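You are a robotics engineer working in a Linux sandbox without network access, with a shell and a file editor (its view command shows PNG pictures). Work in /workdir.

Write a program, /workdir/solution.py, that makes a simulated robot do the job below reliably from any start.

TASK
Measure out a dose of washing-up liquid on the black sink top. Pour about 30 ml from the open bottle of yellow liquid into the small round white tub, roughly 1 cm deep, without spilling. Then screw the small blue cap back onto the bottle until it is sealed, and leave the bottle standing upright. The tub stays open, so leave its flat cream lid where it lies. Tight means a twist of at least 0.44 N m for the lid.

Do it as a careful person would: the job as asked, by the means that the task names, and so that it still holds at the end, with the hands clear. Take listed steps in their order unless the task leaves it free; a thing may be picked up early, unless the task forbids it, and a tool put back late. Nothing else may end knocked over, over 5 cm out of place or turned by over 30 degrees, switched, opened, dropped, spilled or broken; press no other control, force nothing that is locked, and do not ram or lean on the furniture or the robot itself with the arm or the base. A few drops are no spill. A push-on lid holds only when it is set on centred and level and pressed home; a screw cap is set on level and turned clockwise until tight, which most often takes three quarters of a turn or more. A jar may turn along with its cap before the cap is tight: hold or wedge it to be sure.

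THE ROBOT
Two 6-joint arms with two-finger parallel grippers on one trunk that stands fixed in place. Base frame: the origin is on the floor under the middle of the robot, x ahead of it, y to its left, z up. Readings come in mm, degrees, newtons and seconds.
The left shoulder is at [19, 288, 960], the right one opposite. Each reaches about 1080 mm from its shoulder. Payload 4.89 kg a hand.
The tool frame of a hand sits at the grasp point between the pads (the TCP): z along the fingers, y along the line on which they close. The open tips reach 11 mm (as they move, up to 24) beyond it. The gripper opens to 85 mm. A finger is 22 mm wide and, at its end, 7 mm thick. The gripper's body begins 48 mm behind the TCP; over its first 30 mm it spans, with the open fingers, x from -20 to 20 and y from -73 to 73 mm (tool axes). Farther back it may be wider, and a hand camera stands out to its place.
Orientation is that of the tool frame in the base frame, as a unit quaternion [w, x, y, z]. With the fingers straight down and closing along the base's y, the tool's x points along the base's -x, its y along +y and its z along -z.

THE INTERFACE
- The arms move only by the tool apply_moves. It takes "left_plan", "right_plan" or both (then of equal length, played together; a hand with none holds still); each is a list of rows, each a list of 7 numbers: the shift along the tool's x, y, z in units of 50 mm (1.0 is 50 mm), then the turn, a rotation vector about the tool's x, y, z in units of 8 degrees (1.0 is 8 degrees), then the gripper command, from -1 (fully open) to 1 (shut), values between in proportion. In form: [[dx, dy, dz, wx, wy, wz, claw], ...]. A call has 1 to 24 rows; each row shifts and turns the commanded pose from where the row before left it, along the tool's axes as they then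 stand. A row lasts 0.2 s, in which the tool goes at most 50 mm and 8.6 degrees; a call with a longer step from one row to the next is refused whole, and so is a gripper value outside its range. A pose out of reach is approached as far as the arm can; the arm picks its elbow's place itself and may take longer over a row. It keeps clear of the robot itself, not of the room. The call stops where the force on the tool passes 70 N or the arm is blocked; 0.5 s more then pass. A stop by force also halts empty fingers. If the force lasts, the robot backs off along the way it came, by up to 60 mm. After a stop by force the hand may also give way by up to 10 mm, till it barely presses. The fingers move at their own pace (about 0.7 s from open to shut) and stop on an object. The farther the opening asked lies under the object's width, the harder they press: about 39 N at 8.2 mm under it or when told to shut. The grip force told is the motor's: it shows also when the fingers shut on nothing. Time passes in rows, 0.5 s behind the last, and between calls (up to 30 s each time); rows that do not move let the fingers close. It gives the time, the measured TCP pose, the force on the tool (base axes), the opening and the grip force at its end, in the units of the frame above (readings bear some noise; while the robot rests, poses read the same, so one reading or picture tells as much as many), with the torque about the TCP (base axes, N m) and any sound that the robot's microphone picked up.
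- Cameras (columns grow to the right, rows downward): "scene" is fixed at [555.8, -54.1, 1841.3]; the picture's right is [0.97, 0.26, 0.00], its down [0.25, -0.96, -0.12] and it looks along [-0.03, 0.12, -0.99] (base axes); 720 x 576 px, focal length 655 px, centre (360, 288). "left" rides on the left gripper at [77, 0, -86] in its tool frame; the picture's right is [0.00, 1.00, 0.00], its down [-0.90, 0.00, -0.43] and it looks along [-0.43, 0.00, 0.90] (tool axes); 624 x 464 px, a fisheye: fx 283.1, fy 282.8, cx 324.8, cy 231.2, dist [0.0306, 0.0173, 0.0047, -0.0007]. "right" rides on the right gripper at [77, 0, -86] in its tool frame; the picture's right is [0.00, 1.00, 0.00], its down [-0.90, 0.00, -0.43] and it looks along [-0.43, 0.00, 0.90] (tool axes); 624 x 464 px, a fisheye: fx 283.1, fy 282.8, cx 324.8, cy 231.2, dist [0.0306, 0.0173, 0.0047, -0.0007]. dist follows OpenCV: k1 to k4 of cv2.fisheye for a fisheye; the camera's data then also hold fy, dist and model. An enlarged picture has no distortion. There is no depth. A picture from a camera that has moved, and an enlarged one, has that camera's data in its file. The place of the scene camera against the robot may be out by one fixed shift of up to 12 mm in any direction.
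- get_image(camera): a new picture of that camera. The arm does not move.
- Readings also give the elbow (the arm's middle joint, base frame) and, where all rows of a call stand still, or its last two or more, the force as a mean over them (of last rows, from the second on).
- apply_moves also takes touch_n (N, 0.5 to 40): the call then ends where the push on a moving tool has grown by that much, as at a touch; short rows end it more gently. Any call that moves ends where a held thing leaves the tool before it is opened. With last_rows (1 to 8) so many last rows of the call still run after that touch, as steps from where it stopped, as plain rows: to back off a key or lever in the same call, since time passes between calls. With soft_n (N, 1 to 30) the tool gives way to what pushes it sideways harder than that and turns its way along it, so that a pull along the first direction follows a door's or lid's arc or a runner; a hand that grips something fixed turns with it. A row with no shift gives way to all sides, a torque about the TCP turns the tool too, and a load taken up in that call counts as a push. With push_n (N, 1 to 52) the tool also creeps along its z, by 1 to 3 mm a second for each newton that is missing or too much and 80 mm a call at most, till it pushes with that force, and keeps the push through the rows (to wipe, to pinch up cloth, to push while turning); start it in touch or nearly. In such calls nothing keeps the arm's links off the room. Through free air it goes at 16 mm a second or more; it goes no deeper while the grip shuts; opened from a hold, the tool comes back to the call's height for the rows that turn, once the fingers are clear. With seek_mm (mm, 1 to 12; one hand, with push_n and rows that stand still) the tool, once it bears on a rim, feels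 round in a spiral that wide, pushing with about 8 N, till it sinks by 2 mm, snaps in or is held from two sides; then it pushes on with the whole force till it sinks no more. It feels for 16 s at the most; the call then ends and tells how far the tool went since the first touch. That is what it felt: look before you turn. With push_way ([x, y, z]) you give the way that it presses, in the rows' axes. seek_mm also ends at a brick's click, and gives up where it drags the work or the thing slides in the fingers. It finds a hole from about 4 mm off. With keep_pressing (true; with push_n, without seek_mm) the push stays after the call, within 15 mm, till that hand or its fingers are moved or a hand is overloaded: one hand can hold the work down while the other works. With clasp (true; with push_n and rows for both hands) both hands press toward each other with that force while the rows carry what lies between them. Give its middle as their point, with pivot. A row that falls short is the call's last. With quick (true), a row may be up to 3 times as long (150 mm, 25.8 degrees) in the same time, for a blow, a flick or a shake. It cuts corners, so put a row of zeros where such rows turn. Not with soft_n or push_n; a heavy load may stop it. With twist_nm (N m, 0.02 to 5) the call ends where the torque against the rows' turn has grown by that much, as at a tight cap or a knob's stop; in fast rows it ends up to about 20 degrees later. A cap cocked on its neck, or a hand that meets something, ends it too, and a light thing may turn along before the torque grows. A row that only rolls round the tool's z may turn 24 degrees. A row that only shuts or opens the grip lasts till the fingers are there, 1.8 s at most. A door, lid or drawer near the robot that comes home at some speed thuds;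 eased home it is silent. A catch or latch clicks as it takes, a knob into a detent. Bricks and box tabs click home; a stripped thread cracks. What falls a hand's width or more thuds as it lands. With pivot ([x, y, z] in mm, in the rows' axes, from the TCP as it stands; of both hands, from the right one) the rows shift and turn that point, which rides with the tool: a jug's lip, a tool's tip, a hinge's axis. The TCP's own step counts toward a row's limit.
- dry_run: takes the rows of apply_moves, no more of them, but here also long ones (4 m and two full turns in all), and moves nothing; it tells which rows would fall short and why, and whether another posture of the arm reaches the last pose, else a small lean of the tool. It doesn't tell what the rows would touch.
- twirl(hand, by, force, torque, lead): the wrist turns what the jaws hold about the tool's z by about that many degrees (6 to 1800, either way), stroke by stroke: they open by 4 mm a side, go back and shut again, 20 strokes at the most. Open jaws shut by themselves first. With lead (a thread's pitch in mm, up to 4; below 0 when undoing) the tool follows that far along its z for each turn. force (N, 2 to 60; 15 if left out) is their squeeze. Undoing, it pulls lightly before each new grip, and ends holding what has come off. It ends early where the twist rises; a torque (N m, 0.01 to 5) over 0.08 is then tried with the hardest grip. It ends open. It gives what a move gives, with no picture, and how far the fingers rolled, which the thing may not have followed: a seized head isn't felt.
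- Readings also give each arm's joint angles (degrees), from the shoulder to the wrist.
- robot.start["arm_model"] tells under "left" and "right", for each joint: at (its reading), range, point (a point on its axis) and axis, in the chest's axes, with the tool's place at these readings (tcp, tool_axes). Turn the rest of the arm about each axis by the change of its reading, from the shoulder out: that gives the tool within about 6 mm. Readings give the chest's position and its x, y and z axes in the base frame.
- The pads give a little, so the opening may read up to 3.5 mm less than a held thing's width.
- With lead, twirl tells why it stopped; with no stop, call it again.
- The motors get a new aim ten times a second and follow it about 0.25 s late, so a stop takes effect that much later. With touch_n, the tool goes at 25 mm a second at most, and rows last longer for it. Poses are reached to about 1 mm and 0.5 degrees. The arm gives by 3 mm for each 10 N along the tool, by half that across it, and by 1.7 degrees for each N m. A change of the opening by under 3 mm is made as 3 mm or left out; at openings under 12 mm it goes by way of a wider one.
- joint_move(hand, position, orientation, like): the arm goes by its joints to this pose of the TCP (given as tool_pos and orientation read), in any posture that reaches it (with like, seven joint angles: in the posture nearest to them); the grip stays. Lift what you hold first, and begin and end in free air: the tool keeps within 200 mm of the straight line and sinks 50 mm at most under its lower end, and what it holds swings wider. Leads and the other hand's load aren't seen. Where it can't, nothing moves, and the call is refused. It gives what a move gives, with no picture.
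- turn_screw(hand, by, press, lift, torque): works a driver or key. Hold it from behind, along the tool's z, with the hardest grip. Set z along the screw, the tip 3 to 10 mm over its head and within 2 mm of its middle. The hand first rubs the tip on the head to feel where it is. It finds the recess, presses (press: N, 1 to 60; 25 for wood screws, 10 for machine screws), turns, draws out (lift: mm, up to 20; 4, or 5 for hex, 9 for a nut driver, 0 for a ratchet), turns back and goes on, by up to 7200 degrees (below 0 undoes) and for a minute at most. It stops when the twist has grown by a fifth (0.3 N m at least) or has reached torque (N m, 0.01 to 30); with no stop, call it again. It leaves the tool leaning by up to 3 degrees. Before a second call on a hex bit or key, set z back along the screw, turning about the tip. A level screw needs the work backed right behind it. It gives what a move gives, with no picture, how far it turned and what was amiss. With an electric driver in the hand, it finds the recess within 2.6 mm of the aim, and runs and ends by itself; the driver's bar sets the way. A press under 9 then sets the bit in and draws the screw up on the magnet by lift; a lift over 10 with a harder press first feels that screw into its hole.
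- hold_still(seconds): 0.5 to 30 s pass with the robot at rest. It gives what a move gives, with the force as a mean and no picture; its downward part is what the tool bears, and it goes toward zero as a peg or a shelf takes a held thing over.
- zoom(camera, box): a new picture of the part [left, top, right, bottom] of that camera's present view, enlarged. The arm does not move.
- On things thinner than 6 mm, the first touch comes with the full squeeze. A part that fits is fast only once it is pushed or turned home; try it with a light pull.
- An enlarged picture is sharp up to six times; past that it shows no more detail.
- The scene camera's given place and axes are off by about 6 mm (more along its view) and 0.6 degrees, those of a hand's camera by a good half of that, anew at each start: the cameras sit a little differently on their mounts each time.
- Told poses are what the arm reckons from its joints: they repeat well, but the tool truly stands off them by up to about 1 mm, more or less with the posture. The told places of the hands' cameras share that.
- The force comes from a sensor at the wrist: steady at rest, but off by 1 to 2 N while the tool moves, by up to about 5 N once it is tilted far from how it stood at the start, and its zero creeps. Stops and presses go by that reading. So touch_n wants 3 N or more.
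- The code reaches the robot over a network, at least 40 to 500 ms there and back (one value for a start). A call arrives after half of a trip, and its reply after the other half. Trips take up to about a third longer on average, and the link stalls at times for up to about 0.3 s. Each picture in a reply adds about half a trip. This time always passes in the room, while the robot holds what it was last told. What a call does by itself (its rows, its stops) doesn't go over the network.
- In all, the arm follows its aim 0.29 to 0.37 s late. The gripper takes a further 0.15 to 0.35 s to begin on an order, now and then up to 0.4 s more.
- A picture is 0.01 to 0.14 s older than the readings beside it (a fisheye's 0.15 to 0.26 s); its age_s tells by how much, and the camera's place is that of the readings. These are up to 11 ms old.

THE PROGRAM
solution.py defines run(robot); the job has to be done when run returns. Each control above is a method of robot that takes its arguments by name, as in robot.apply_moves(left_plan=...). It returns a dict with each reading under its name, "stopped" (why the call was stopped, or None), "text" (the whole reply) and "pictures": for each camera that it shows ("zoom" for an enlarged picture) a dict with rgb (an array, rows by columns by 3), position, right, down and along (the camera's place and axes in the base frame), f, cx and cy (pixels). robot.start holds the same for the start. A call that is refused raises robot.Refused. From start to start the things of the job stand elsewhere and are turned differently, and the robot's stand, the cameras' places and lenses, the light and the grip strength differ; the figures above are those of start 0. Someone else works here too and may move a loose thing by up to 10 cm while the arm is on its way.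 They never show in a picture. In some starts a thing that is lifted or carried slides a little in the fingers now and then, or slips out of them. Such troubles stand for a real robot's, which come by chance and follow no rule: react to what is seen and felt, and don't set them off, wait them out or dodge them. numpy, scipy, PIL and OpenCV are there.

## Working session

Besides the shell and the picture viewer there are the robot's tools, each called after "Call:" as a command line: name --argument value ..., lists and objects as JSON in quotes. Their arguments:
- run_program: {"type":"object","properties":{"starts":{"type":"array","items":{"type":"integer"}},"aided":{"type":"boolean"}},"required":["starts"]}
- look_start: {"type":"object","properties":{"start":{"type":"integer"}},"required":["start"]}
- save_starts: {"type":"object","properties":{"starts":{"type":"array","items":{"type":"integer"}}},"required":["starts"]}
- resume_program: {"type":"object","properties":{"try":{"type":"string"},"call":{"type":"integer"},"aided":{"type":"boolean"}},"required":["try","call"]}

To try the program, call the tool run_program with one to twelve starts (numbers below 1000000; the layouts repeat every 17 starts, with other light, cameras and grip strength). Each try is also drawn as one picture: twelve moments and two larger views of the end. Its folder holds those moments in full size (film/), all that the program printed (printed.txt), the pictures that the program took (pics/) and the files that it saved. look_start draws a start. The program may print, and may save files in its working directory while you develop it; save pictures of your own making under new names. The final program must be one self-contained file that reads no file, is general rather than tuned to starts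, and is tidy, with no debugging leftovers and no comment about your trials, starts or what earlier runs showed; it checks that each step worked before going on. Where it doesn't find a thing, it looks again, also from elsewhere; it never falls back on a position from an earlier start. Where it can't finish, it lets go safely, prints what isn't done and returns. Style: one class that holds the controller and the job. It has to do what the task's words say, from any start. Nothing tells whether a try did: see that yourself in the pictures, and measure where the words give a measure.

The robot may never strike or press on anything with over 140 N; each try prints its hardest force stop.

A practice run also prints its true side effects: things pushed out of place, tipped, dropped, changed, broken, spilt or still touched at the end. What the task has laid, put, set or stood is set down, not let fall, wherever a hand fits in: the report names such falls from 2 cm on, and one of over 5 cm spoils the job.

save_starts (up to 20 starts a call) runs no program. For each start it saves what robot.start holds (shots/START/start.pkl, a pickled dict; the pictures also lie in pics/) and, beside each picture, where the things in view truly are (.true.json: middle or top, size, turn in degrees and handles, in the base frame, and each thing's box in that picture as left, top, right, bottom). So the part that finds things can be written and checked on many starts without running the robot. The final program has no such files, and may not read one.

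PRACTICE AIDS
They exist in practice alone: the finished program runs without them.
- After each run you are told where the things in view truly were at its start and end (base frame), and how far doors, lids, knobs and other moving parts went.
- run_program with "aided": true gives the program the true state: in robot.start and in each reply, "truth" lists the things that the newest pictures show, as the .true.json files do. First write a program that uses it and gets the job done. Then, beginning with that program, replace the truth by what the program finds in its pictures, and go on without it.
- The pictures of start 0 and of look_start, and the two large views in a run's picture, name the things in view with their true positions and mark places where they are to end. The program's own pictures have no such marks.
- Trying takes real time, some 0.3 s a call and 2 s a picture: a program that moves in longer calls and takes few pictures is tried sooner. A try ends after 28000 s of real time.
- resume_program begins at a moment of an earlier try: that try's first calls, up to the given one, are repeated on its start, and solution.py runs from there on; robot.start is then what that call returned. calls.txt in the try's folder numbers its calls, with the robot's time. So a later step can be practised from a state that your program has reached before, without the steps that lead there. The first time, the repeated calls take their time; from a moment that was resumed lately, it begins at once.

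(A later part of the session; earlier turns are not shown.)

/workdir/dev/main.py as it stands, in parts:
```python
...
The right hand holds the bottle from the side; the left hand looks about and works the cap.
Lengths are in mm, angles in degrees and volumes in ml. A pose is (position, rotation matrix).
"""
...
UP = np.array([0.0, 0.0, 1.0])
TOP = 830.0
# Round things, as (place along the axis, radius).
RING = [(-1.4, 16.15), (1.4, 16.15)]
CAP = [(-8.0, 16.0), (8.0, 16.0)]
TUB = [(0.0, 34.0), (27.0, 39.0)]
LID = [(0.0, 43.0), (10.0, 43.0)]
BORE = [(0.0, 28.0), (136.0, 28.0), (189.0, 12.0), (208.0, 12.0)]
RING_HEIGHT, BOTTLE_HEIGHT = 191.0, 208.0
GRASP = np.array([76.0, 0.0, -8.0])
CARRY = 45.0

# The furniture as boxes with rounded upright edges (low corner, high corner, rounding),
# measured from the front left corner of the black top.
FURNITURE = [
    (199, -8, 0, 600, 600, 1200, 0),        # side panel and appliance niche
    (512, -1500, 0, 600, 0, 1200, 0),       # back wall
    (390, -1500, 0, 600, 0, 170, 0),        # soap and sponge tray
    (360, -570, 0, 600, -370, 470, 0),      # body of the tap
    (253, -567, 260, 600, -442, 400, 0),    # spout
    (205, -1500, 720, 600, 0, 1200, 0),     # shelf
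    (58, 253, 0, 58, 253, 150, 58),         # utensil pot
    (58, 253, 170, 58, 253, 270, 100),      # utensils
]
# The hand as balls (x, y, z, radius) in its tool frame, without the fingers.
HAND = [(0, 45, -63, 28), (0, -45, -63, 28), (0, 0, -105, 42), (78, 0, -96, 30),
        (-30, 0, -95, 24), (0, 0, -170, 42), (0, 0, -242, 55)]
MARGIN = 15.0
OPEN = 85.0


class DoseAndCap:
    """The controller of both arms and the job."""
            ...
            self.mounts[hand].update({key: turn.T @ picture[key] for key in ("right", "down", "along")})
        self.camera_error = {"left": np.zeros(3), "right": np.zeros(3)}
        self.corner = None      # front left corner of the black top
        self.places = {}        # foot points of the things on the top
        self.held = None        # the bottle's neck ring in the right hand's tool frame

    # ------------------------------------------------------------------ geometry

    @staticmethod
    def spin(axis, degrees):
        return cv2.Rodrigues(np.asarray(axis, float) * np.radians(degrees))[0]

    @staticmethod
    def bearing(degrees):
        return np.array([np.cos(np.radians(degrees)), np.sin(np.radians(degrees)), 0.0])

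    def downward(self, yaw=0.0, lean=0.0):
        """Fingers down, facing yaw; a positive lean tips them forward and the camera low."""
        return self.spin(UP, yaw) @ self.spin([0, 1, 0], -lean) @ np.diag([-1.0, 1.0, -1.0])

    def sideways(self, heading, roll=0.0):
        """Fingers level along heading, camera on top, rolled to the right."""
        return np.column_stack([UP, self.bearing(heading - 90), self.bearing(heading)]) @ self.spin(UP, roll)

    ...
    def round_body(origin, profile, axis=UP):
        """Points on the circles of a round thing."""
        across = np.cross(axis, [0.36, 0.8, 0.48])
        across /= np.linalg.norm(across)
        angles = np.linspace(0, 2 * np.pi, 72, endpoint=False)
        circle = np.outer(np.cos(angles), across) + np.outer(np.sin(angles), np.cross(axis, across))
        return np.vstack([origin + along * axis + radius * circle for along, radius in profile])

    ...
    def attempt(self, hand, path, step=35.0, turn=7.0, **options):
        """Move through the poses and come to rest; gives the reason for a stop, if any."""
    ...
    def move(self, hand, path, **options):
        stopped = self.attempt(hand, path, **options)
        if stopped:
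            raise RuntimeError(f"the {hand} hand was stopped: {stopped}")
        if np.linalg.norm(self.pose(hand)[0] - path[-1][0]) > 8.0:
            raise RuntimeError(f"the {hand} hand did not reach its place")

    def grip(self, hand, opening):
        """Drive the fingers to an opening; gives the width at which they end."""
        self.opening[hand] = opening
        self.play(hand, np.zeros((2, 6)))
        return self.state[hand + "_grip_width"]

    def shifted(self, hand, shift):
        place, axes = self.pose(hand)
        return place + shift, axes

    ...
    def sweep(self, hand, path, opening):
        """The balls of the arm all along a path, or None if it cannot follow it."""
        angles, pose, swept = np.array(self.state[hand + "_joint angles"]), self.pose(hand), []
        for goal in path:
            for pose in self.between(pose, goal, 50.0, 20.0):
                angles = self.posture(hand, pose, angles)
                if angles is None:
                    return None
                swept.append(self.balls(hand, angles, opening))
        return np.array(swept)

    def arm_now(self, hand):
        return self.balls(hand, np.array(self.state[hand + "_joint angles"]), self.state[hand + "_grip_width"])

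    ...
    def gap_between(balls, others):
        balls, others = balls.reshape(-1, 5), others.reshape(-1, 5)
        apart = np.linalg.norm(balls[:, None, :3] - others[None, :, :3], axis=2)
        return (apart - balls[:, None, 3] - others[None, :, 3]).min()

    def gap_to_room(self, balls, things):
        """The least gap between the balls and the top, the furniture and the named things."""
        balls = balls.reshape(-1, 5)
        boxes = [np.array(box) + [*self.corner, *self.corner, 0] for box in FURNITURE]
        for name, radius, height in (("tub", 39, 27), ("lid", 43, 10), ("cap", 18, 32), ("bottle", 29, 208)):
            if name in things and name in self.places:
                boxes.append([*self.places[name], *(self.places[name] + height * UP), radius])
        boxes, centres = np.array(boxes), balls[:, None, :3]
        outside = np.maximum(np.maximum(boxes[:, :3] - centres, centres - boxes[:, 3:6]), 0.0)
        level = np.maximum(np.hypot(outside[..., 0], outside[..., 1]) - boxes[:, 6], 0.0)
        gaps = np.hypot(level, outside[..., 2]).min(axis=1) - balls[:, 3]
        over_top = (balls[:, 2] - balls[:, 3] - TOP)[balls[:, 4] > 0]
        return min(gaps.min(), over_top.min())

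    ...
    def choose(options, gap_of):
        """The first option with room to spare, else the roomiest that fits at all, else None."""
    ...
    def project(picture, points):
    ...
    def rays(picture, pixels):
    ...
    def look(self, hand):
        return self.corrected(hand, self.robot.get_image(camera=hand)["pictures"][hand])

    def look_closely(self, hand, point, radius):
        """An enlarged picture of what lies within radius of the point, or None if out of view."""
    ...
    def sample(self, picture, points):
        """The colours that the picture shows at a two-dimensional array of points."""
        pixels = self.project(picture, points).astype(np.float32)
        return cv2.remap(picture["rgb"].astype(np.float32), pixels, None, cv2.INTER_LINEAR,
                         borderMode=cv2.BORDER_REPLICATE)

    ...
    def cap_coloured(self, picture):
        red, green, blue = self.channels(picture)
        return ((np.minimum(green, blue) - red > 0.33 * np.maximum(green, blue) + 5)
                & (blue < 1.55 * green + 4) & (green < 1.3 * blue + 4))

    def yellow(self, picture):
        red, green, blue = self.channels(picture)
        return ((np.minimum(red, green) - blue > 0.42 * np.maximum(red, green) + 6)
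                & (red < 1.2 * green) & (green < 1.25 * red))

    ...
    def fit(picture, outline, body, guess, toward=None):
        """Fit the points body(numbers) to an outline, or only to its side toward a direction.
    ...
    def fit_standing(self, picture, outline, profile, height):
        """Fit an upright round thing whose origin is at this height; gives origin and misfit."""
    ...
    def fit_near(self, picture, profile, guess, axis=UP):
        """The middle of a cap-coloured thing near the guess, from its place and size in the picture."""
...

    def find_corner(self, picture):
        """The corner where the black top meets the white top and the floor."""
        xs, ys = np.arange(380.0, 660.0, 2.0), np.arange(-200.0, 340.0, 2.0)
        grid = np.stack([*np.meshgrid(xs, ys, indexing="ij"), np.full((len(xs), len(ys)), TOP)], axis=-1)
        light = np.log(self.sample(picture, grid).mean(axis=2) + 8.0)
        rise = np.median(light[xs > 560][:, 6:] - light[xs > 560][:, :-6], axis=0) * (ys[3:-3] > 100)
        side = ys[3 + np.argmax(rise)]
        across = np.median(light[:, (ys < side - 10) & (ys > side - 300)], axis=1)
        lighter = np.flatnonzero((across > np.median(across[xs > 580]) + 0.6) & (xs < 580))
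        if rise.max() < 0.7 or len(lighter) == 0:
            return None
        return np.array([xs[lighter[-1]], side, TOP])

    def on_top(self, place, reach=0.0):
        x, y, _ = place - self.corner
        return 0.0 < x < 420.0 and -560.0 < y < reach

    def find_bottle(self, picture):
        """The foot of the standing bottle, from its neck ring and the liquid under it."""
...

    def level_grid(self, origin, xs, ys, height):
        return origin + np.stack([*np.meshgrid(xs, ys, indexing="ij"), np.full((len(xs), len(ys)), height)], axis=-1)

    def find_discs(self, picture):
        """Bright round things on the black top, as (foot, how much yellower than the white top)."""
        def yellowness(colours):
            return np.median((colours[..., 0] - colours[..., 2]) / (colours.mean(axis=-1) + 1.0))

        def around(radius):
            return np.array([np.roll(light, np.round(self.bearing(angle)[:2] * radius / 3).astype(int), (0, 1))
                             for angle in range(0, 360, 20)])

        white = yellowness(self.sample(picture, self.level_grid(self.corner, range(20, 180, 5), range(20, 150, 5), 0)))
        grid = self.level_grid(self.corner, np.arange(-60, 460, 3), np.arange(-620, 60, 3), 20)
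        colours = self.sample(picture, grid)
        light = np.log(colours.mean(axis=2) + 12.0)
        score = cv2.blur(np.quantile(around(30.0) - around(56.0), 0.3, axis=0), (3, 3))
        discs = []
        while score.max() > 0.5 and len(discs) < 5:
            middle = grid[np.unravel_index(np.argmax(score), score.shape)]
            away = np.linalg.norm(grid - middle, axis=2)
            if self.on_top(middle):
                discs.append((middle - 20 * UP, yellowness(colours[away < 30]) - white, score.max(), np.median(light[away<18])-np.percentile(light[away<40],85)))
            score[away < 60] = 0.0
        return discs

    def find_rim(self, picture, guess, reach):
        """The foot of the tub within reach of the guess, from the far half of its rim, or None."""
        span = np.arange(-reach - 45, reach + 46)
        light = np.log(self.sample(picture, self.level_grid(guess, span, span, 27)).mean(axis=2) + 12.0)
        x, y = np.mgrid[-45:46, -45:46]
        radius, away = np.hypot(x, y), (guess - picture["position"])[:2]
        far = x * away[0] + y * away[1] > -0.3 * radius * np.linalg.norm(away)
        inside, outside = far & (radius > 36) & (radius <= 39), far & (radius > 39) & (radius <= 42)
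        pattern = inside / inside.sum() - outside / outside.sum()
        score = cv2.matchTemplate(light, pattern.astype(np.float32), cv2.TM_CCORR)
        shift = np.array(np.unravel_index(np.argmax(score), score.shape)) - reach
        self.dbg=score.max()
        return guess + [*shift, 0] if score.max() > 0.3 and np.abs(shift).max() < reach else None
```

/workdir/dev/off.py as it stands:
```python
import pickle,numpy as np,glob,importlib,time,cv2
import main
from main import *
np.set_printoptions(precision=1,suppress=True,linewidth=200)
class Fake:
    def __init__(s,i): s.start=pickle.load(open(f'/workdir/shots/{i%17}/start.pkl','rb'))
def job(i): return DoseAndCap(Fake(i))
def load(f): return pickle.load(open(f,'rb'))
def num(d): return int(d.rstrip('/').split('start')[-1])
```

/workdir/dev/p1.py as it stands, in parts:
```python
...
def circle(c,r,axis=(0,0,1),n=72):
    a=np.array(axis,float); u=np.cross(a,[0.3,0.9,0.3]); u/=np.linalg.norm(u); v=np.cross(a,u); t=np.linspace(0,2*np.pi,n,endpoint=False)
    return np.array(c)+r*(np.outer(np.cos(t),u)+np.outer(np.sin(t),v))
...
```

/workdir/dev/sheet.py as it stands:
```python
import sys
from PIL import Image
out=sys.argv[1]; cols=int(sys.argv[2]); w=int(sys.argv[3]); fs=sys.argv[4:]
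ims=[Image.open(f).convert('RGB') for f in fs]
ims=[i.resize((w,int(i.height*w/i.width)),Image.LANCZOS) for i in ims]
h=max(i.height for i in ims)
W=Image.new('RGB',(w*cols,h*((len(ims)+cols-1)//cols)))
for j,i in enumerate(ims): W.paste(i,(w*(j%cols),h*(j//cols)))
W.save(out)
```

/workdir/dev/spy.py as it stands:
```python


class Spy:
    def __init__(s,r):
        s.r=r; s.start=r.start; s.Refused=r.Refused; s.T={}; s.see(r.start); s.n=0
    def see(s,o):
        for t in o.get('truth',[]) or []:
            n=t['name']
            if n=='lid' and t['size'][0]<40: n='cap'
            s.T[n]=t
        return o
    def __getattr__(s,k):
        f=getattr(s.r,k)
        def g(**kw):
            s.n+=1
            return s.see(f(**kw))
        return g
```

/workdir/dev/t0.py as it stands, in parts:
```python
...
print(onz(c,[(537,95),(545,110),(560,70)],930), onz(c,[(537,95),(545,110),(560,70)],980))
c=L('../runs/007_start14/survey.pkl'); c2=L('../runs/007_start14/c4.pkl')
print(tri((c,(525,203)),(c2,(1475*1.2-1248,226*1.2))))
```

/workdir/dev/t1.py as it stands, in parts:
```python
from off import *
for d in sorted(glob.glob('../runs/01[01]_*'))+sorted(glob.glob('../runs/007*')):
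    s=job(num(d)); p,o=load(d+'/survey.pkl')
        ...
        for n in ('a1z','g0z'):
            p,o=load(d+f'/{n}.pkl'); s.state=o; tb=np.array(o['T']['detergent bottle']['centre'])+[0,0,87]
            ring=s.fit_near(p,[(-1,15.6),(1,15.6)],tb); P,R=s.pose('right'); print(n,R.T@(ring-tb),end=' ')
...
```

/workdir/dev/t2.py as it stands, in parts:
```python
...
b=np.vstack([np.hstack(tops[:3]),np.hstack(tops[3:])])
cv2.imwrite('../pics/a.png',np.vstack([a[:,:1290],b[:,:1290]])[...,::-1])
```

```bash
cd /workdir/dev; cat > t3.py <<'E'
from off import *
import matplotlib; matplotlib.use('Agg'); import matplotlib.pyplot as plt
fig,ax=plt.subplots(1,2,figsize=(14,8))
for d in sorted(glob.glob('../runs/01[01]_*')):
    s=job(num(d))
    p,o=load(d+'/g0z.pkl'); s.state=o; tb=np.array(o['T']['detergent bottle']['centre'])+[0,0,87]
    ring=s.fit_near(p,[(-1,15.7),(1,15.7)],tb)
    for n in ('g0z','a1'):
        p,o=load(d+f'/{n}.pkl'); m=s.yellow(p); c=p['position']
        u=s.project(p,ring)[0]; m[:,:max(0,int(u-130))]=0; m[:,int(u+130):]=0
        H=[];Rr=[]
        for v in range(m.shape[0]):
            us=np.flatnonzero(m[v])
            if len(us)<15: continue
            r=s.rays(p,[(us[0]-.5,v),(us[-1]+.5,v)]); t=(r[:,:2]@(ring-c)[:2])/(r[:,:2]**2).sum(1); P=c+r*t[:,None]
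            H.append(P[:,2].mean()-ring[2]+191); Rr.append(np.linalg.norm((P-ring)[:,:2],axis=1).mean())
        ax[int(n=='a1')].plot(Rr,H,'.',ms=2,label=d[8:])
ax[0].set_xlim(10,31);ax[0].set_ylim(110,192);ax[0].grid();ax[0].legend();ax[1].grid();ax[1].set_xlim(20,31)
ax[0].plot([28,28,12],[110,136,189],'k')
plt.savefig('../pics/a.png',dpi=80)
s=job(30);p,o=load('../runs/011_start30/survey.pkl')
xs, ys = np.arange(380.0, 660.0, 2.0), np.arange(-200.0, 340.0, 2.0)
light=np.log(s.sample(p,s.level_grid(0,xs,ys,TOP)).mean(2)+8)
rise = np.median(light[xs > 560][:, 6:] - light[xs > 560][:, :-6], axis=0) * (ys[3:-3] > 100); print(rise.max(),ys[3+rise.argmax()])
print((10*np.median(light[:,(ys<170)&(ys>-120)],axis=1)).astype(int))
E
python t3.py
```

```text
Traceback (most recent call last):
  File "/workdir/dev/t3.py", line 2, in <module>
    import matplotlib; matplotlib.use('Agg'); import matplotlib.pyplot as plt
    ^^^^^^^^^^^^^^^^^
ModuleNotFoundError: No module named 'matplotlib'
```

```bash
cd /workdir/dev; python - <<'E'
s=open('t3.py').read().split('\n')
s=[l for l in s if 'plt' not in l and not l.startswith('ax[')]
s='\n'.join(s).replace("        ax[int(n=='a1')].plot(Rr,H,'.',ms=2,label=d[8:])","        if n=='g0z': print(d[12:].ljust(8),np.interp(np.arange(120,172,4),H[::-1],Rr[::-1],left=0,right=0))").replace("for d in","print(' '*8,np.arange(120,172,4)*1.)\nfor d in")
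open('t3.py','w').write(s)
E
python t3.py
```

```text
         [120. 124. 128. 132. 136. 140. 144. 148. 152. 156. 160. 164. 168.]
start3   [26.  25.5 26.4 26.6 26.6 26.4 24.3 23.9 23.4 22.4 21.1 20.4 17.4]
start17  [27.2 27.4 27.2 26.8 26.3 26.5 24.1 23.  19.5  0.   0.   0.   0. ]
start23  [28.6 28.9 28.8 27.2 27.8 26.2 25.8 24.9 24.1 23.  21.8 18.1  0. ]
start26  [28.1 28.5 27.3 26.5 26.5 26.  26.4 25.3 24.1 22.6 21.1  0.   0. ]
start30  [26.9 28.4 28.1 26.6 26.6 26.3 24.8 24.3 18.2  0.   0.   0.   0. ]
start32  [27.5 27.3 27.2 25.8 25.1 25.9 24.8 23.  22.9 21.9 21.1 19.9 18.7]
start33  [28.4 25.3 23.7 19.5  7.4  0.   0.   0.   0.   0.   0.   0.   0. ]
0.3715906 180.0
[41 41 41 41 41 41 41 41 41 41 41 40 40 40 40 40 40 40 40 40 40 40 40 40 39 39 39 39 38 35 32 35 42 45 46 46 46 46 46 42 42 43 41 40 40 40 39 36 34 34 34 34 35 35 35 36 35 35 36 36 36 36 36 35 35 35
 35 35 35 35 35 35 35 35 35 35 35 35 35 35 35 34 35 34 34 34 34 34 34 34 34 34 34 34 34 34 34 34 34 33 33 33 33 33 33 33 33 33 33 33 33 33 33 33 33 33 33 33 33 33 33 33 33 33 33 33 33 33 33 33 33 33
 33 33 32 33 32 32 32 33]
```

```bash
cd /workdir/dev; cat > t4.py <<'E'
from off import *
ims=[]
for f,i,cap in [('../runs/007_start14/survey.pkl',14,(570,170)),('../runs/011_start17/survey.pkl',17,(570,220))]:
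    s=job(i);p,o=load(f)
    xs,ys=np.arange(440,1000,1.),np.arange(-330,400,1.)
    im=np.clip(s.sample(p,s.level_grid(np.array([cap[0]-570,cap[1]-220,0]),xs,ys,TOP))*1.6,0,255).astype(np.uint8)
    for x in range(450,1000,50):
        for y in range(-300,400,50): cv2.circle(im,(y+330,x-440),2,(255,0,0),-1)
        cv2.putText(im,str(x),(0,x-440),0,.4,(0,255,0))
    for y in range(-300,400,100): cv2.putText(im,str(y),(y+330,25),0,.4,(0,255,0))
    ims.append(im)
cv2.imwrite('../pics/a.png',np.hstack(ims)[...,::-1])
E
python t4.py
```

```text
(no output)
```

View /workdir/pics/a.png

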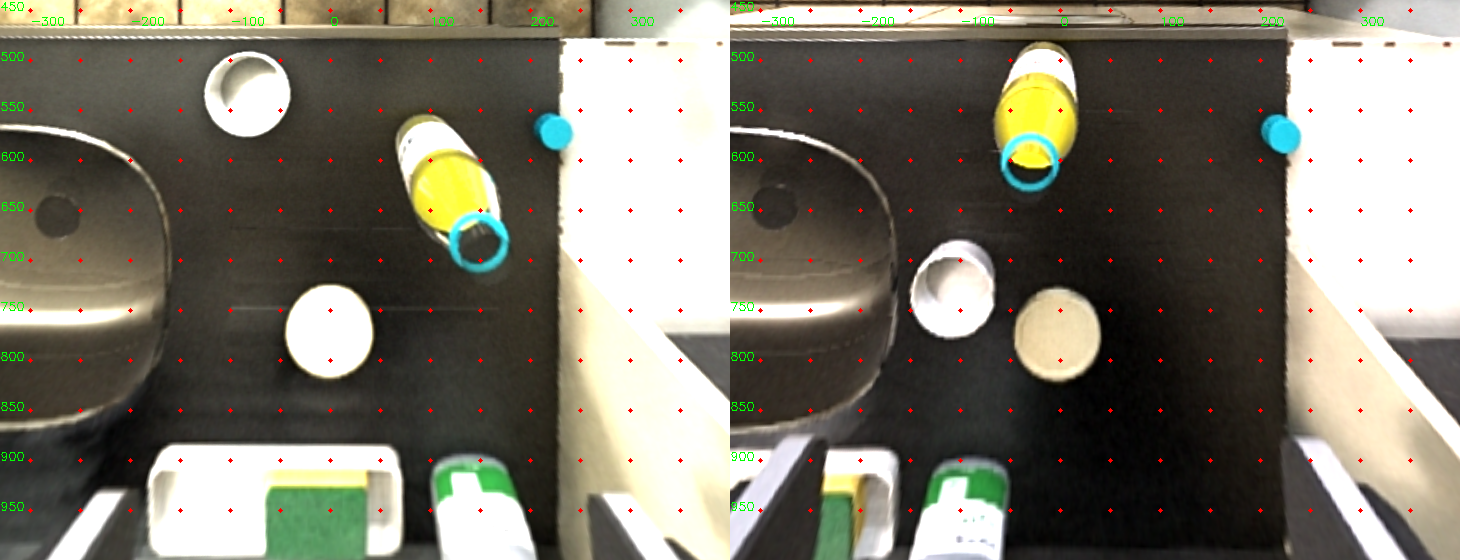

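```bash
cd /workdir/dev; python - <<'E'
s=open('main.py').read()
s=s.replace("RING = [(-1.4, 16.15), (1.4, 16.15)]","RING = [(-1.0, 15.7), (1.0, 15.7)]")
s=s.replace('''TUB = [(0.0, 34.0), (27.0, 39.0)]
LID = [(0.0, 43.0), (10.0, 43.0)]
BORE = [(0.0, 28.0), (136.0, 28.0), (189.0, 12.0), (208.0, 12.0)]
RING_HEIGHT, BOTTLE_HEIGHT = 191.0, 208.0
GRASP = np.array([76.0, 0.0, -8.0])
CARRY = 45.0
''','''BORE = [(0.0, 28.0), (130.0, 28.0), (140.0, 26.6), (152.0, 24.0), (189.0, 12.2), (208.0, 12.2)]
RING_HEIGHT, BOTTLE_HEIGHT = 191.0, 208.0
# The loose things as upright cylinders (radius, height).
BULK = {"tub": [(39, 27)], "lid": [(43, 10)], "cap": [(18, 32)], "bottle": [(29, 165), (15, 208)]}

GRASP = np.array([76.0, 0.0, -8.0])     # the neck ring in the right hand's tool frame
CARRY = 20.0                            # the bottle's foot over the top while it is carried
TRANSIT = 1115.0                        # a height at which a hand passes over the bottle
OPEN, CAP_OPENING = 85.0, 52.0
TIP = 23.5                              # the finger tips beyond the TCP when they hold the cap
MARGIN = 15.0
''')
a=s.index('FURNITURE = ['); b=s.index('# The hand as balls')
s=s[:a]+'''FURNITURE = [
    (210, 0, 0, 600, 600, 1200, 0),         # side panel and appliance niche
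    (515, -1500, 0, 600, 0, 1200, 0),       # back wall
    (405, -1500, 0, 600, 0, 170, 0),        # soap and sponge tray
    (370, -570, 0, 600, -360, 470, 0),      # body of the tap
    (255, -570, 260, 600, -430, 400, 0),    # spout
    (210, -1500, 720, 600, 0, 1200, 0),     # shelf
    (74, 266, 0, 74, 266, 150, 58),         # utensil pot
    (74, 266, 170, 74, 266, 270, 100),      # utensils
]
SINK = (201, -900, -200, 279, -499, 0, 110)
'''+s[b:]
s=s.replace('''MARGIN = 15.0
OPEN = 85.0


class''','''# Poses of the left hand (place, yaw, lean) from which its camera overlooks the top.
VIEWS = [((500, 20, 1235), 0, 20), ((510, 170, 1220), -25, 12), ((520, -70, 1230), 20, 15),
         ((580, 60, 1300), 0, 0), ((480, 290, 1260), 0, 10)]
PARK = np.array([400.0, 300.0, 1230.0])


class''')
a=s.index('    def gap_to_room'); b=s.index('    @staticmethod\n    def choose')
s=s[:a]+'''    def boxes(self, fixed, things):
        """Fixed boxes and the named loose things, in the base frame."""
        boxes = [np.array(box) + [*self.corner, *self.corner, 0] for box in fixed]
        boxes += [[*self.places[name], *(self.places[name] + height * UP), radius]
                  for name in things if name in self.places for radius, height in BULK[name]]
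        return np.array(boxes)

    @staticmethod
    def distances(points, boxes):
        """From each point to the nearest box."""
        outside = np.maximum(np.maximum(boxes[:, :3] - points[:, None], points[:, None] - boxes[:, 3:6]), 0.0)
        level = np.maximum(np.hypot(outside[..., 0], outside[..., 1]) - boxes[:, 6], 0.0)
        return np.hypot(level, outside[..., 2]).min(axis=1)

    def clearance(self, hand, path, opening=None, things=("tub", "lid", "bottle"), others=None):
        """The least gap along a path to the room, the things and the other arm (or other balls)."""
        balls = self.sweep(hand, path, self.opening[hand] if opening is None else opening)
        if balls is None:
            return -np.inf
        gap = (balls[:, 2] - balls[:, 3] - TOP)[balls[:, 4] > 0].min()
        if self.corner is not None:
            gap = min(gap, (self.distances(balls[:, :3], self.boxes(FURNITURE, things)) - balls[:, 3]).min())
        if others is None:
            others = self.arm_now("left" if hand == "right" else "right")
        return min(gap, self.gap_between(balls, others))

    def footing(self, spots):
        """How far the bottle's foot is, at these spots, from other things, the sink and the edge."""
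        spots = np.atleast_2d(spots)
        gaps = self.distances(spots, self.boxes(FURNITURE + [SINK], ("tub", "lid", "cap")))
        return np.minimum(gaps, spots[:, 0] - self.corner[0]) - 29.0

'''+s[b:]
s=s.replace("        return np.array(swept)\n","        return np.vstack(swept)\n")
s=s.replace('''        balls, others = balls.reshape(-1, 5), others.reshape(-1, 5)
''','').replace("others[None, :, 3]).min()","others[None, :, 3]).min(initial=np.inf)")
a=s.index('    def find_corner'); b=s.index('    def on_top')
s=s[:a]+'''    def find_corner(self, picture):
        """The corner where the black top meets the white top and the front edge, or None."""
        xs, ys = np.arange(380.0, 660.0, 2.0), np.arange(-200.0, 340.0, 2.0)
        light = np.log(self.sample(picture, self.level_grid(0.0, xs, ys, TOP)).mean(axis=2) + 8.0)
        rise = np.clip(light[xs > 500, 6:] - light[xs > 500, :-6], 0.0, 1.5).mean(axis=0) * (ys[3:-3] > 100)
        side = ys[3 + np.argmax(rise)]
        across = np.median(light[:, (ys < side - 10) & (ys > side - 300)], axis=1)
        lighter = np.flatnonzero((across > np.median(across[xs > 580]) + 0.6) & (xs < 580))
        if rise.max() < 0.5 or len(lighter) == 0:
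            return None
        return np.array([xs[lighter[-1]], side, TOP])

'''+s[b:]
a=s.index('    def level_grid'); b=s.index('    def find_discs')
lg='''    @staticmethod
    def level_grid(origin, xs, ys, height):
        xs, ys = np.meshgrid(xs, ys, indexing="ij")
        return origin + np.stack([xs, ys, np.full(xs.shape, height)], axis=-1)

'''
s=s[:a]+s[b:]
s=s.replace("    @staticmethod\n    def round_body",lg+"    @staticmethod\n    def round_body")
a=s.index('    def find_discs'); b=s.index('    def find_rim')
s=s[:a]+'''    def find_cap(self, picture):
        """The foot of the loose cap, however it lies, or None."""
        found = []
        for outline in self.outlines(picture, self.cap_coloured(picture), 5):
            middle, misfit = self.fit_standing(picture, outline, CAP, TOP + 8.0)
            if misfit < 4.5 and self.on_top(middle, 330.0):
                found.append((misfit, middle - 8.0 * UP))
        return min(found, key=lambda entry: entry[0])[1] if found else None

    def find_discs(self, picture):
        """The tub and its lid, where seen: the tub is hollow, the lid flat and cream-coloured."""
        def yellowness(colours):
            return np.median((colours[..., 0] - colours[..., 2]) / (colours.mean(axis=-1) + 1.0))

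        def around(radius):
            return np.array([np.roll(light, np.round(self.bearing(angle)[:2] * radius / 3).astype(int), (0, 1))
                             for angle in range(0, 360, 20)])

        white = yellowness(self.sample(picture, self.level_grid(self.corner, range(20, 180, 5), range(20, 150, 5), 0)))
        grid = self.level_grid(self.corner, np.arange(-60, 460, 3), np.arange(-620, 60, 3), 20)
        colours = self.sample(picture, grid)
        light = np.log(colours.mean(axis=2) + 12.0)
        score = cv2.blur(np.quantile(around(30.0) - around(56.0), 0.3, axis=0), (3, 3))
        found = {}
        for _ in range(5):
            if score.max() < 0.5:
                break
            middle = grid[np.unravel_index(np.argmax(score), score.shape)]
            away = np.linalg.norm(grid - middle, axis=2)
            score[away < 60] = 0.0
            foot = self.find_rim(picture, middle - 20 * UP, 16) if self.on_top(middle) else None
            if foot is not None:
                cream = yellowness(colours[away < 30]) - white
                hollow = np.percentile(light[away < 40], 85) - np.median(light[away < 18])
                if hollow > 0.06 and hollow > cream:
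                    found.setdefault("tub", foot)
                elif 0.08 < cream < 0.5:
                    found.setdefault("lid", foot)
        return found

'''+s[b:]
s=s.replace("        self.dbg=score.max()\n","").replace("score.max() > 0.3 and np.abs","score.max() > 0.4 and np.abs")
s+='''
    def overhead(self, hand):
        """The hand's present pose, raised to where it passes over everything."""
        place, axes = self.pose(hand)
        return np.r_[place[:2], max(place[2], TRANSIT)], axes

    def survey(self, *needed):
        """Look over the top from one view after another; tells whether the needed things were seen."""
        missing = set(needed)
        for place, yaw, lean in VIEWS:
            path = [self.overhead("left"), (np.array(place, float), self.downward(yaw, lean))]
            if self.clearance("left", path) < 0.0:
                continue
            self.move("left", path)
            picture = self.look("left")
            if self.corner is None:
                self.corner = self.find_corner(picture)
            if self.corner is None:
                continue
            found = dict(self.find_discs(picture), cap=self.find_cap(picture), bottle=self.find_bottle(picture))
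            if self.held is not None:
                del found["bottle"]
            found = {name: place for name, place in found.items() if place is not None}
            self.places.update(found)
            missing -= set(found)
            if not missing:
                return True
        return False

    def park_left(self):
        self.move("left", [self.overhead("left"), (PARK, self.downward())])

    # ------------------------------------------------------------------ the bottle

    def heading(self):
        ahead = self.pose("right")[1][:, 2]
        return np.degrees(np.arctan2(ahead[1], ahead[0]))

    def neck(self):
        """The middle of the held bottle's neck ring."""
        place, axes = self.pose("right")
        return place + axes @ self.held

    def bottle_pose(self, spot, heading, lift=0.0, held=None):
        """The right hand's pose that has the bottle upright with its foot over the spot."""
        axes = self.sideways(heading)
        return np.r_[spot[:2], TOP + RING_HEIGHT + lift] - axes @ (self.held if held is None else held), axes

    def before_bottle(self, heading, back, lift):
        return self.bottle_pose(self.places["bottle"] - back * self.bearing(heading), heading, lift, GRASP)

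    def ready_right(self):
        """Turn the right hand from fingers down to the level posture, wrist up, in free air."""
        x, y, z, w = Rotation.from_matrix(self.sideways(30.0)).as_quat()
        self.state = self.robot.joint_move(hand="right", position=[480.0, -200.0, 1150.0],
                                           orientation=[w, x, y, z], like=[-10, -25, 0, 130, 15, -50, 0])
        if self.state["stopped"]:
            raise RuntimeError(f"the right hand was stopped: {self.state['stopped']}")

    def sight_bottle(self):
        """Measure the free bottle closely with the right camera; tells whether it is where expected."""
        ring = self.places["bottle"] + RING_HEIGHT * UP
        seen = self.fit_near(self.look_closely("right", ring, 50.0), RING, ring)
        if seen is None or abs(seen[2] - ring[2]) > 10.0:
            return False
        self.places["bottle"] = np.r_[seen[:2], TOP]
        return np.linalg.norm(seen - ring) < 20.0

    def take_bottle(self):
        """Come at the bottle from the side, looking again on the way, and grip it."""
        def approach(heading):
            return [self.overhead("right"), self.before_bottle(heading, 120.0, 170.0),
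                    self.before_bottle(heading, 120.0, 50.0), self.before_bottle(heading, 70.0, 0.0),
                    self.before_bottle(heading, 0.0, 0.0)]

        for _ in range(4):
            heading = self.choose((30, 40, 20, 50, 10, 60, 0, 70, -15), lambda heading: self.clearance(
                "right", approach(heading), things=("tub", "lid")))
            if heading is None:
                raise RuntimeError("there is no room to take the bottle")
            self.move("right", approach(heading)[:3])
            if self.sight_bottle():
                self.move("right", approach(heading)[3:4], step=25.0)
                if self.sight_bottle():
                    self.move("right", approach(heading)[4:], step=15.0)
                    if self.close_on_bottle():
                        return
            self.back_off()
            self.find_bottle_again()
        raise RuntimeError("the bottle could not be gripped")

    def find_bottle_again(self):
        if not self.survey("bottle"):
            raise RuntimeError("the bottle is not seen standing on the top")
        self.park_left()

    def back_off(self):
        """Open the right hand and draw it back and up."""
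        self.grip("right", OPEN)
        self.held = None
        back = self.shifted("right", -100.0 * self.bearing(self.heading()))
        self.move("right", [back, (np.r_[back[0][:2], TRANSIT], back[1])], step=20.0)

    def close_on_bottle(self):
        """Centre the open hand on the standing bottle and shut it; tells whether it holds."""
        if not self.sight_bottle():
            return False
        self.move("right", [self.before_bottle(self.heading(), 0.0, 0.0)], step=10.0)
        self.held = GRASP
        if not 50.0 < self.grip("right", 0.0) < 62.0 or not self.measure_hold():
            return False
        # The jaws centre the standing bottle, which shows how far off the camera's place is.
        error = np.array([TOP + RING_HEIGHT - self.neck()[2], -self.held[1], 0.0])
        self.camera_error["right"] += error
        self.held = self.held + error
        del self.places["bottle"]
        return True

    def measure_hold(self):
        """See where the bottle now sits in the fingers; tells whether it is still there."""
        place, axes = self.pose("right")
        guess = self.neck() - 15.0 * axes[:, 0]
        ring = self.fit_near(self.look_closely("right", guess, 42.0), RING, guess, axes[:, 0])
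        if ring is None or self.state["right_grip_width"] < 30.0:
            return False
        self.held = axes.T @ (ring - place)
        return True

    def slid(self):
        return self.held[0] < GRASP[0] - 10.0 or abs(self.held[2] - GRASP[2]) > 9.0

    def set_down(self):
        """Lower the upright bottle until it stands."""
        depth = self.neck()[2] - TOP - RING_HEIGHT
        if depth > 1.5:
            self.attempt("right", [self.shifted("right", -(depth + 3.0) * UP)], step=4.0, touch_n=5.0)

    def regrip(self):
        """Stand the bottle where it is and take a fresh, straight hold of it."""
        self.set_down()
        self.places["bottle"] = np.r_[self.neck()[:2], TOP]
        self.grip("right", 78.0)
        self.held = None
        if not self.close_on_bottle():
            self.back_off()
            self.find_bottle_again()
            self.take_bottle()

    def route(self, start, goal):
        """Spots from start to goal, straight or by one corner, that keep the bottle's foot clear."""
        def line(a, b, step):
            count = int(np.linalg.norm(b - a) // step) + 1
            return a + np.outer(np.arange(1, count + 1) / count, b - a)

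        def cost(corners):
            legs = list(zip([start] + corners, corners))
            crowding = np.maximum(20.0 - self.footing(np.vstack([line(a, b, 8.0) for a, b in legs])), 0.0)
            return sum(np.linalg.norm(b - a) + 20.0 for a, b in legs) + (crowding ** 2).sum()

        detours = self.level_grid(self.corner, range(50, 380, 30), range(-400, -30, 30), 0).reshape(-1, 3)
        corners = min([[goal]] + [[detour, goal] for detour in detours], key=cost)
        return np.vstack([line(a, b, 90.0) for a, b in zip([start] + corners, corners)])

    def carry_path(self, goal, heading):
        start = np.r_[self.neck()[:2], TOP]
        spots = np.vstack([start, self.route(start, goal)])
        lift = CARRY if self.footing(spots).min() > -10.0 else CARRY + 25.0
        return [self.bottle_pose(spot, turn, lift)
                for spot, turn in zip(spots, np.linspace(self.heading(), heading, len(spots)))]

    def carry(self, goal, heading):
        """Bring the bottle over a spot in short, low legs, with a fresh hold whenever it slides."""
        for _ in range(5):
            for pose in self.carry_path(goal, heading):
                stopped = self.attempt("right", [pose], step=15.0, turn=4.0)
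                if not self.measure_hold() or stopped or self.slid():
                    self.regrip()
                    break
            else:
                return
        raise RuntimeError("the bottle does not stay in the fingers")

    def stand_bottle(self, keep_free=None):
        """Stand the bottle where its cap can be turned, out of the way of these balls, and hold it."""
        def gap(option):
            spot, heading = option
            final = self.sweep("right", [self.bottle_pose(spot, heading)], 58.0)
            if final is None or keep_free is not None and self.gap_between(final[-len(self.arm_now("right")):], keep_free) < MARGIN:
                return -np.inf
            return self.clearance("right", self.carry_path(spot, heading), 58.0, ())

        spots = self.level_grid(self.corner, range(75, 340, 30), range(-330, -135, 30), 0).reshape(-1, 3)
        spots = spots[self.footing(spots) > 25.0]
        spots = spots[np.argsort(np.linalg.norm(spots - self.corner - [190, -150, 0], axis=1))]
        option = self.choose(((spot, heading) for spot in spots for heading in (30, 50, 10)), gap)
        if option is None:
            raise RuntimeError("there is no room to stand the bottle")
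        self.carry(*option)
        self.regrip()

    # ------------------------------------------------------------------ the dose

    def pour_pose(self, heading, tilt):
        """The hand's pose at a tilt to the right: first about the foot, then about the lip."""
        axes = self.sideways(heading, tilt)
        lip = self.held + [BOTTLE_HEIGHT - RING_HEIGHT, 13.0, 0.0]
        sine, cosine = np.sin(np.radians(tilt)), np.cos(np.radians(tilt))
        height = max(CARRY + BOTTLE_HEIGHT * cosine + 16.0 * sine, 18.0 + 58.0 * sine + (lip[0] + 20.0) * cosine)
        aside = 8.0 + max(145.0 - BOTTLE_HEIGHT * sine - 13.0 * cosine, 0.0)
        return self.places["tub"] + aside * self.bearing(heading + 90.0) + height * UP - axes @ lip, axes

    def pour_spot(self, heading):
        return self.places["tub"] + 153.0 * self.bearing(heading + 90.0)

    def pour_heading(self):
        """A heading with room for the arm, and if possible with the bottle's foot over bare top."""
        def bare(heading):
            foot = self.pour_spot(heading) + np.outer([0.0, 30.0, 60.0], self.bearing(heading + 90.0))
            return min(self.footing(foot).min(), 20.0) - 0.1 * abs(heading - 20.0)

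        def gap(heading):
            path = self.carry_path(self.pour_spot(heading), heading)
            path += [self.pour_pose(heading, tilt) for tilt in (20.0, 40.0, 60.0, 75.0, 88.0)]
            return self.clearance("right", path, 58.0, ())

        heading = self.choose(sorted(range(-40, 71, 10), key=bare, reverse=True), gap)
        if heading is None:
            raise RuntimeError("there is no room to pour")
        return heading

    def tilt_to(self, heading, tilts, **options):
        self.move("right", [self.pour_pose(heading, tilt) for tilt in tilts], step=20.0, turn=5.0, **options)

    def level(self):
        """The height of the liquid in the upright bottle, from the far edge of its surface."""
        neck = self.neck()
        picture = self.look_closely("right", neck - 40.0 * UP, 42.0)
        ring = self.fit_near(picture, RING, neck)
        outlines = [] if ring is None else self.outlines(picture, self.yellow(picture), 15)
        if not outlines:
            raise RuntimeError("the liquid in the bottle is not seen")

        def surface(height):
            return self.round_body(ring + (height[0] - RING_HEIGHT) * UP, [(0.0, np.interp(height[0], *zip(*BORE)))])

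        return self.fit(picture, outlines[0], surface, [140.0], UP)[0][0]

    @staticmethod
    def volume(level):
        heights = np.linspace(0.0, level, 400)
        return np.pi * np.mean(np.interp(heights, *zip(*BORE)) ** 2) * level / 1000.0

    def aim(self):
        """Bring the bottle beside the tub and half tilt it, its lip over the tub; gives the heading."""
        for _ in range(4):
            heading = self.pour_heading()
            self.carry(self.pour_spot(heading), heading)
            self.tilt_to(heading, (0.0, 20.0, 40.0))
            if self.measure_hold() and not self.slid():
                tub = self.find_rim(self.look("right"), self.places["tub"], 20)
                if tub is not None:
                    self.places["tub"] = tub
                    return heading
            self.tilt_to(heading, (20.0, 0.0))
            if not self.survey("tub"):
                break
            self.park_left()
        raise RuntimeError("the tub is not seen under the bottle's lip")
'''
open('main.py','w').write(s)
E
cat > hook2.py <<'E'


def run(robot):
    import pickle
    np.set_printoptions(precision=1,suppress=True,linewidth=200)
    robot=Spy(robot); s=DoseAndCap(robot); T=robot.T
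    s.move('right',[(np.array([400,-250,1200.]),s.downward())])
    print(s.survey('bottle','tub'), s.corner, s.places, [T[k]['centre'] for k in ('detergent bottle','food tub','cap')])
    s.park_left(); s.ready_right(); s.take_bottle()
    print('held',s.held,s.camera_error); L=s.level(); print('level',L,s.volume(L))
    h=s.aim(); print('heading',h,s.held,s.places,T['food tub']['centre'],'calls',robot.n)
    pickle.dump(dict(h=h,L=L,**{k:getattr(s,k) for k in ('held','places','corner','camera_error','opening')}),open('state.pkl','wb'))
E
cat main.py spy.py hook2.py > ../solution.py; python -m pyflakes main.py 2>&1 | head; cat > t1.py <<'E'
from off import *
for d in sorted(glob.glob('../runs/01[01]_*'))+sorted(glob.glob('../runs/007*')):
    s=job(num(d)); p,o=load(d+'/survey.pkl')
    T=o.get('T') or {('cap' if t['name']=='lid' and t['size'][0]<40 else t['name']):t for t in o['truth']}
    s.corner=s.find_corner(p); cap=np.array(T['cap']['centre']); tub=np.array(T['food tub']['centre'])
    D=s.find_discs(p); df=lambda a,b: None if a is None else (a-b)[:2]
    print(d[12:],'corner-cap',(s.corner-cap)[:2],'tub',df(D.get('tub'),tub),'lid',df(D.get('lid'),cap+[200,-220,0]),'cap',df(s.find_cap(p),cap),'bot',df(s.find_bottle(p),T['detergent bottle']['centre']))
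E
python t1.py
```

```text
python3.13: No module named pyflakes
start3 corner-cap [-92.   6.] tub [ 2. -4.] lid [-13.   0.] cap [-0.4 -7.4] bot None
start17 corner-cap [-94.  10.] tub [ 2. -4.] lid [-13.  -2.] cap [-0.5 -5.3] bot [ 4.3 -2.5]
start23 corner-cap [-96.  14.] tub [ 7. -7.] lid [-6.  2.] cap [-0.2 -0.4] bot None
start26 corner-cap [-98.  10.] tub [-1. -3.] lid [-13.  -4.] cap [-1.7 -2.6] bot [-1. -4.]
start30 corner-cap [-100.   12.] tub [-3. -2.] lid [-15.   3.] cap [-6.5 -0.6] bot None
start32 corner-cap [-106.   12.] tub [ 2. -9.] lid None cap [-4.3 -3.1] bot None
start33 corner-cap [-98.   2.] tub [ 5. -8.] lid [-9. -9.] cap [  1.7 -11.7] bot [ 0.1 -7.6]
start11 corner-cap [-96.  10.] tub [ 0. -3.] lid [-13.   0.] cap [-3.3 -3.5] bot [-2.8 -2.1]
start14 corner-cap [-94.  12.] tub [-1.  0.] lid [-14.   0.] cap [-1.7 -1.7] bot [-1.5  0.5]
start2 corner-cap [-94.  10.] tub [0. 2.] lid [-15.   1.] cap [-1.8 -2.8] bot [-0.2 -1. ]
start7 corner-cap [-92.  14.] tub [ 3. -1.] lid [-6.  2.] cap [1. 1.] bot [1.8 1.7]
```

```bash
cd /workdir/dev; python - <<'E'
s=open('main.py').read()
s=s.replace('''                    found.setdefault("lid", foot)
''','''                    ray = foot + 27.0 * UP - picture["position"]
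                    found.setdefault("lid", foot + np.r_[-17.0 * ray[:2] / ray[2], 0.0])
''')
open('main.py','w').write(s)
E
cat main.py spy.py hook2.py > ../solution.py
```

```text
(no output)
```

Call:
run_program --starts '[33]' --aided true

```text
start 33: the program crashed; ended at 28 s after 19 calls; force stops 0; side effects: detergent is still touched; picture: runs/012_start33/film.png
truly, at the start (base frame, mm): detergent bottle middle [606.0, 82.0, 934.0], turned 153.0 degrees; food tub middle [465.0, -69.0, 844.0], turned -126.0 degrees; air fryer timer dial middle [698.0, 347.0, 1066.0], turned to 0.0 degrees (shut 0.0, open 270.0); silicone spoon middle [500.0, 448.0, 965.0], turned -90.0 degrees; air fryer temperature dial middle [698.0, 437.0, 1066.0], turned to 0.0 degrees (shut 0.0, open 270.0); silicone spoon middle [453.0, 495.0, 966.0], turned 180.0 degrees; silicone spoon middle [547.0, 495.0, 965.0], turned 0.0 degrees; white cloth middle [495.0, 649.0, 1264.0], its own corners [[398.0, 654.0, 955.0], [592.0, 645.0, 947.0], [604.0, 666.0, 1160.0], [396.0, 655.0, 1156.0]], 3% lying open; squashed roll of baking paper middle [780.0, 440.0, 1176.0], turned -90.0 degrees; silicone spoon middle [500.0, 540.0, 961.0], turned 89.0 degrees; utensil pot middle [500.0, 495.0, 898.0], turned -90.0 degrees; lid middle [520.0, 220.0, 838.0], turned -90.0 degrees; air fryer basket middle [754.0, 392.0, 922.0], slid to 0.0 (shut 0.0, open 145.0); kitchen tap lever middle [850.0, -219.0, 1029.0], turned to 0.0 degrees (shut 0.0, open 90.0)
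truly, at the end (base frame, mm): detergent bottle middle [606.0, 84.0, 934.0], turned 154.0 degrees; food tub middle [465.0, -69.0, 844.0], turned -126.0 degrees; lid middle [720.0, 0.0, 835.0], turned -90.0 degrees; lid middle [520.0, 220.0, 838.0], turned -90.0 degrees; soap dispenser pump middle [870.0, 29.0, 988.0], slid to -0.0 (shut 0.0, open 13.0); soap dispenser middle [870.0, 19.0, 898.0], turned -90.0 degrees; air fryer timer dial middle [698.0, 347.0, 1066.0], turned to 0.0 degrees (shut 0.0, open 270.0); silicone spoon middle [500.0, 448.0, 965.0], turned -90.0 degrees; silicone spoon middle [453.0, 495.0, 966.0], turned 180.0 degrees; air fryer basket middle [754.0, 392.0, 922.0], slid to 0.0 (shut 0.0, open 145.0); silicone spoon middle [547.0, 495.0, 965.0], turned 0.0 degrees; white cloth middle [495.0, 649.0, 1264.0], its own corners [[398.0, 654.0, 955.0], [592.0, 645.0, 947.0], [604.0, 666.0, 1160.0], [396.0, 655.0, 1156.0]], 3% lying open; sponge middle [878.0, -131.0, 850.0]; air fryer temperature dial middle [698.0, 437.0, 1066.0], turned to 0.0 degrees (shut 0.0, open 270.0); silicone spoon middle [500.0, 540.0, 961.0], turned 89.0 degrees; plastic tray middle [878.0, -171.0, 841.0], turned -90.0 degrees
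truly, parts that move: air fryer timer dial turns from 0 (shut) to 270 (open) degrees: 0 at the start, 0 to 0 on the way, 0 at the end; air fryer temperature dial turns from 0 (shut) to 270 (open) degrees: 0 at the start, 0 to 0 on the way, 0 at the end; air fryer basket slides from 0 (shut) to 145 (open) mm: 0 at the start, 0 to 0 on the way, 0 at the end; kitchen tap lever turns from 0 (shut) to 90 (open) degrees: 0 at the start, 0 to 0 on the way, 0 at the end; soap dispenser pump slides from 0 (shut) to 13 (open) mm: -0 at the start, -0 to -0 on the way, -0 at the end
True [424. 222. 830.] {'lid': array([726.2,  -5.3, 830. ]), 'tub': array([472., -73., 830.]), 'cap': array([523.1, 208.4, 830. ]), 'bottle': array([608.6,  73.6, 830. ])} [[606.0, 82.0, 934.0], [465.0, -69.0, 844.0], [520.0, 220.0, 838.0]]
held [75.5  0.  -6.9] {'left': array([0., 0., 0.]), 'right': array([-9.8,  4.1,  0. ])}
Traceback (most recent call last):
  File "solution.py", line 757, in run
    print('held',s.held,s.camera_error); L=s.level(); print('level',L,s.volume(L))
                                           ~~~~~~~^^
  File "solution.py", line 703, in level
    raise RuntimeError("the liquid in the bottle is not seen")
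RuntimeError: the liquid in the bottle is not seen
```

```bash
cd /workdir; ls runs/012_start33/pics/*.png; cat runs/012_start33/calls.txt | tr '\n' ';'; python dev/sheet.py pics/a.png 4 390 $(ls runs/012_start33/pics/0[01][0-9]_zoom*.png | tail -4); cat runs/012_start33/pics/019*zoom*.json | head -c 700
```

```text
runs/012_start33/pics/000_left.png
runs/012_start33/pics/000_right.png
runs/012_start33/pics/000_scene.png
runs/012_start33/pics/003_left.png
runs/012_start33/pics/006_left.png
runs/012_start33/pics/008_left.png
runs/012_start33/pics/014_zoom.png
runs/012_start33/pics/016_zoom.png
runs/012_start33/pics/018_zoom.png
runs/012_start33/pics/022_zoom.png
runs/012_start33/pics/023_zoom.png
1 2.0 s apply_moves;2 4.9 s apply_moves;3 5.0 s get_image;4 7.2 s apply_moves;5 7.3 s get_image;6 9.9 s apply_moves;7 10.0 s get_image;8 13.6 s apply_moves;9 17.3 s joint_move;10 20.6 s apply_moves;11 20.7 s zoom;12 22.3 s apply_moves;13 22.3 s zoom;14 24.3 s apply_moves;15 24.4 s zoom;16 25.6 s apply_moves;17 28.0 s apply_moves;18 28.1 s zoom;19 28.2 s zoom;cat: 'runs/012_start33/pics/019*zoom*.json': No such file or directory
```

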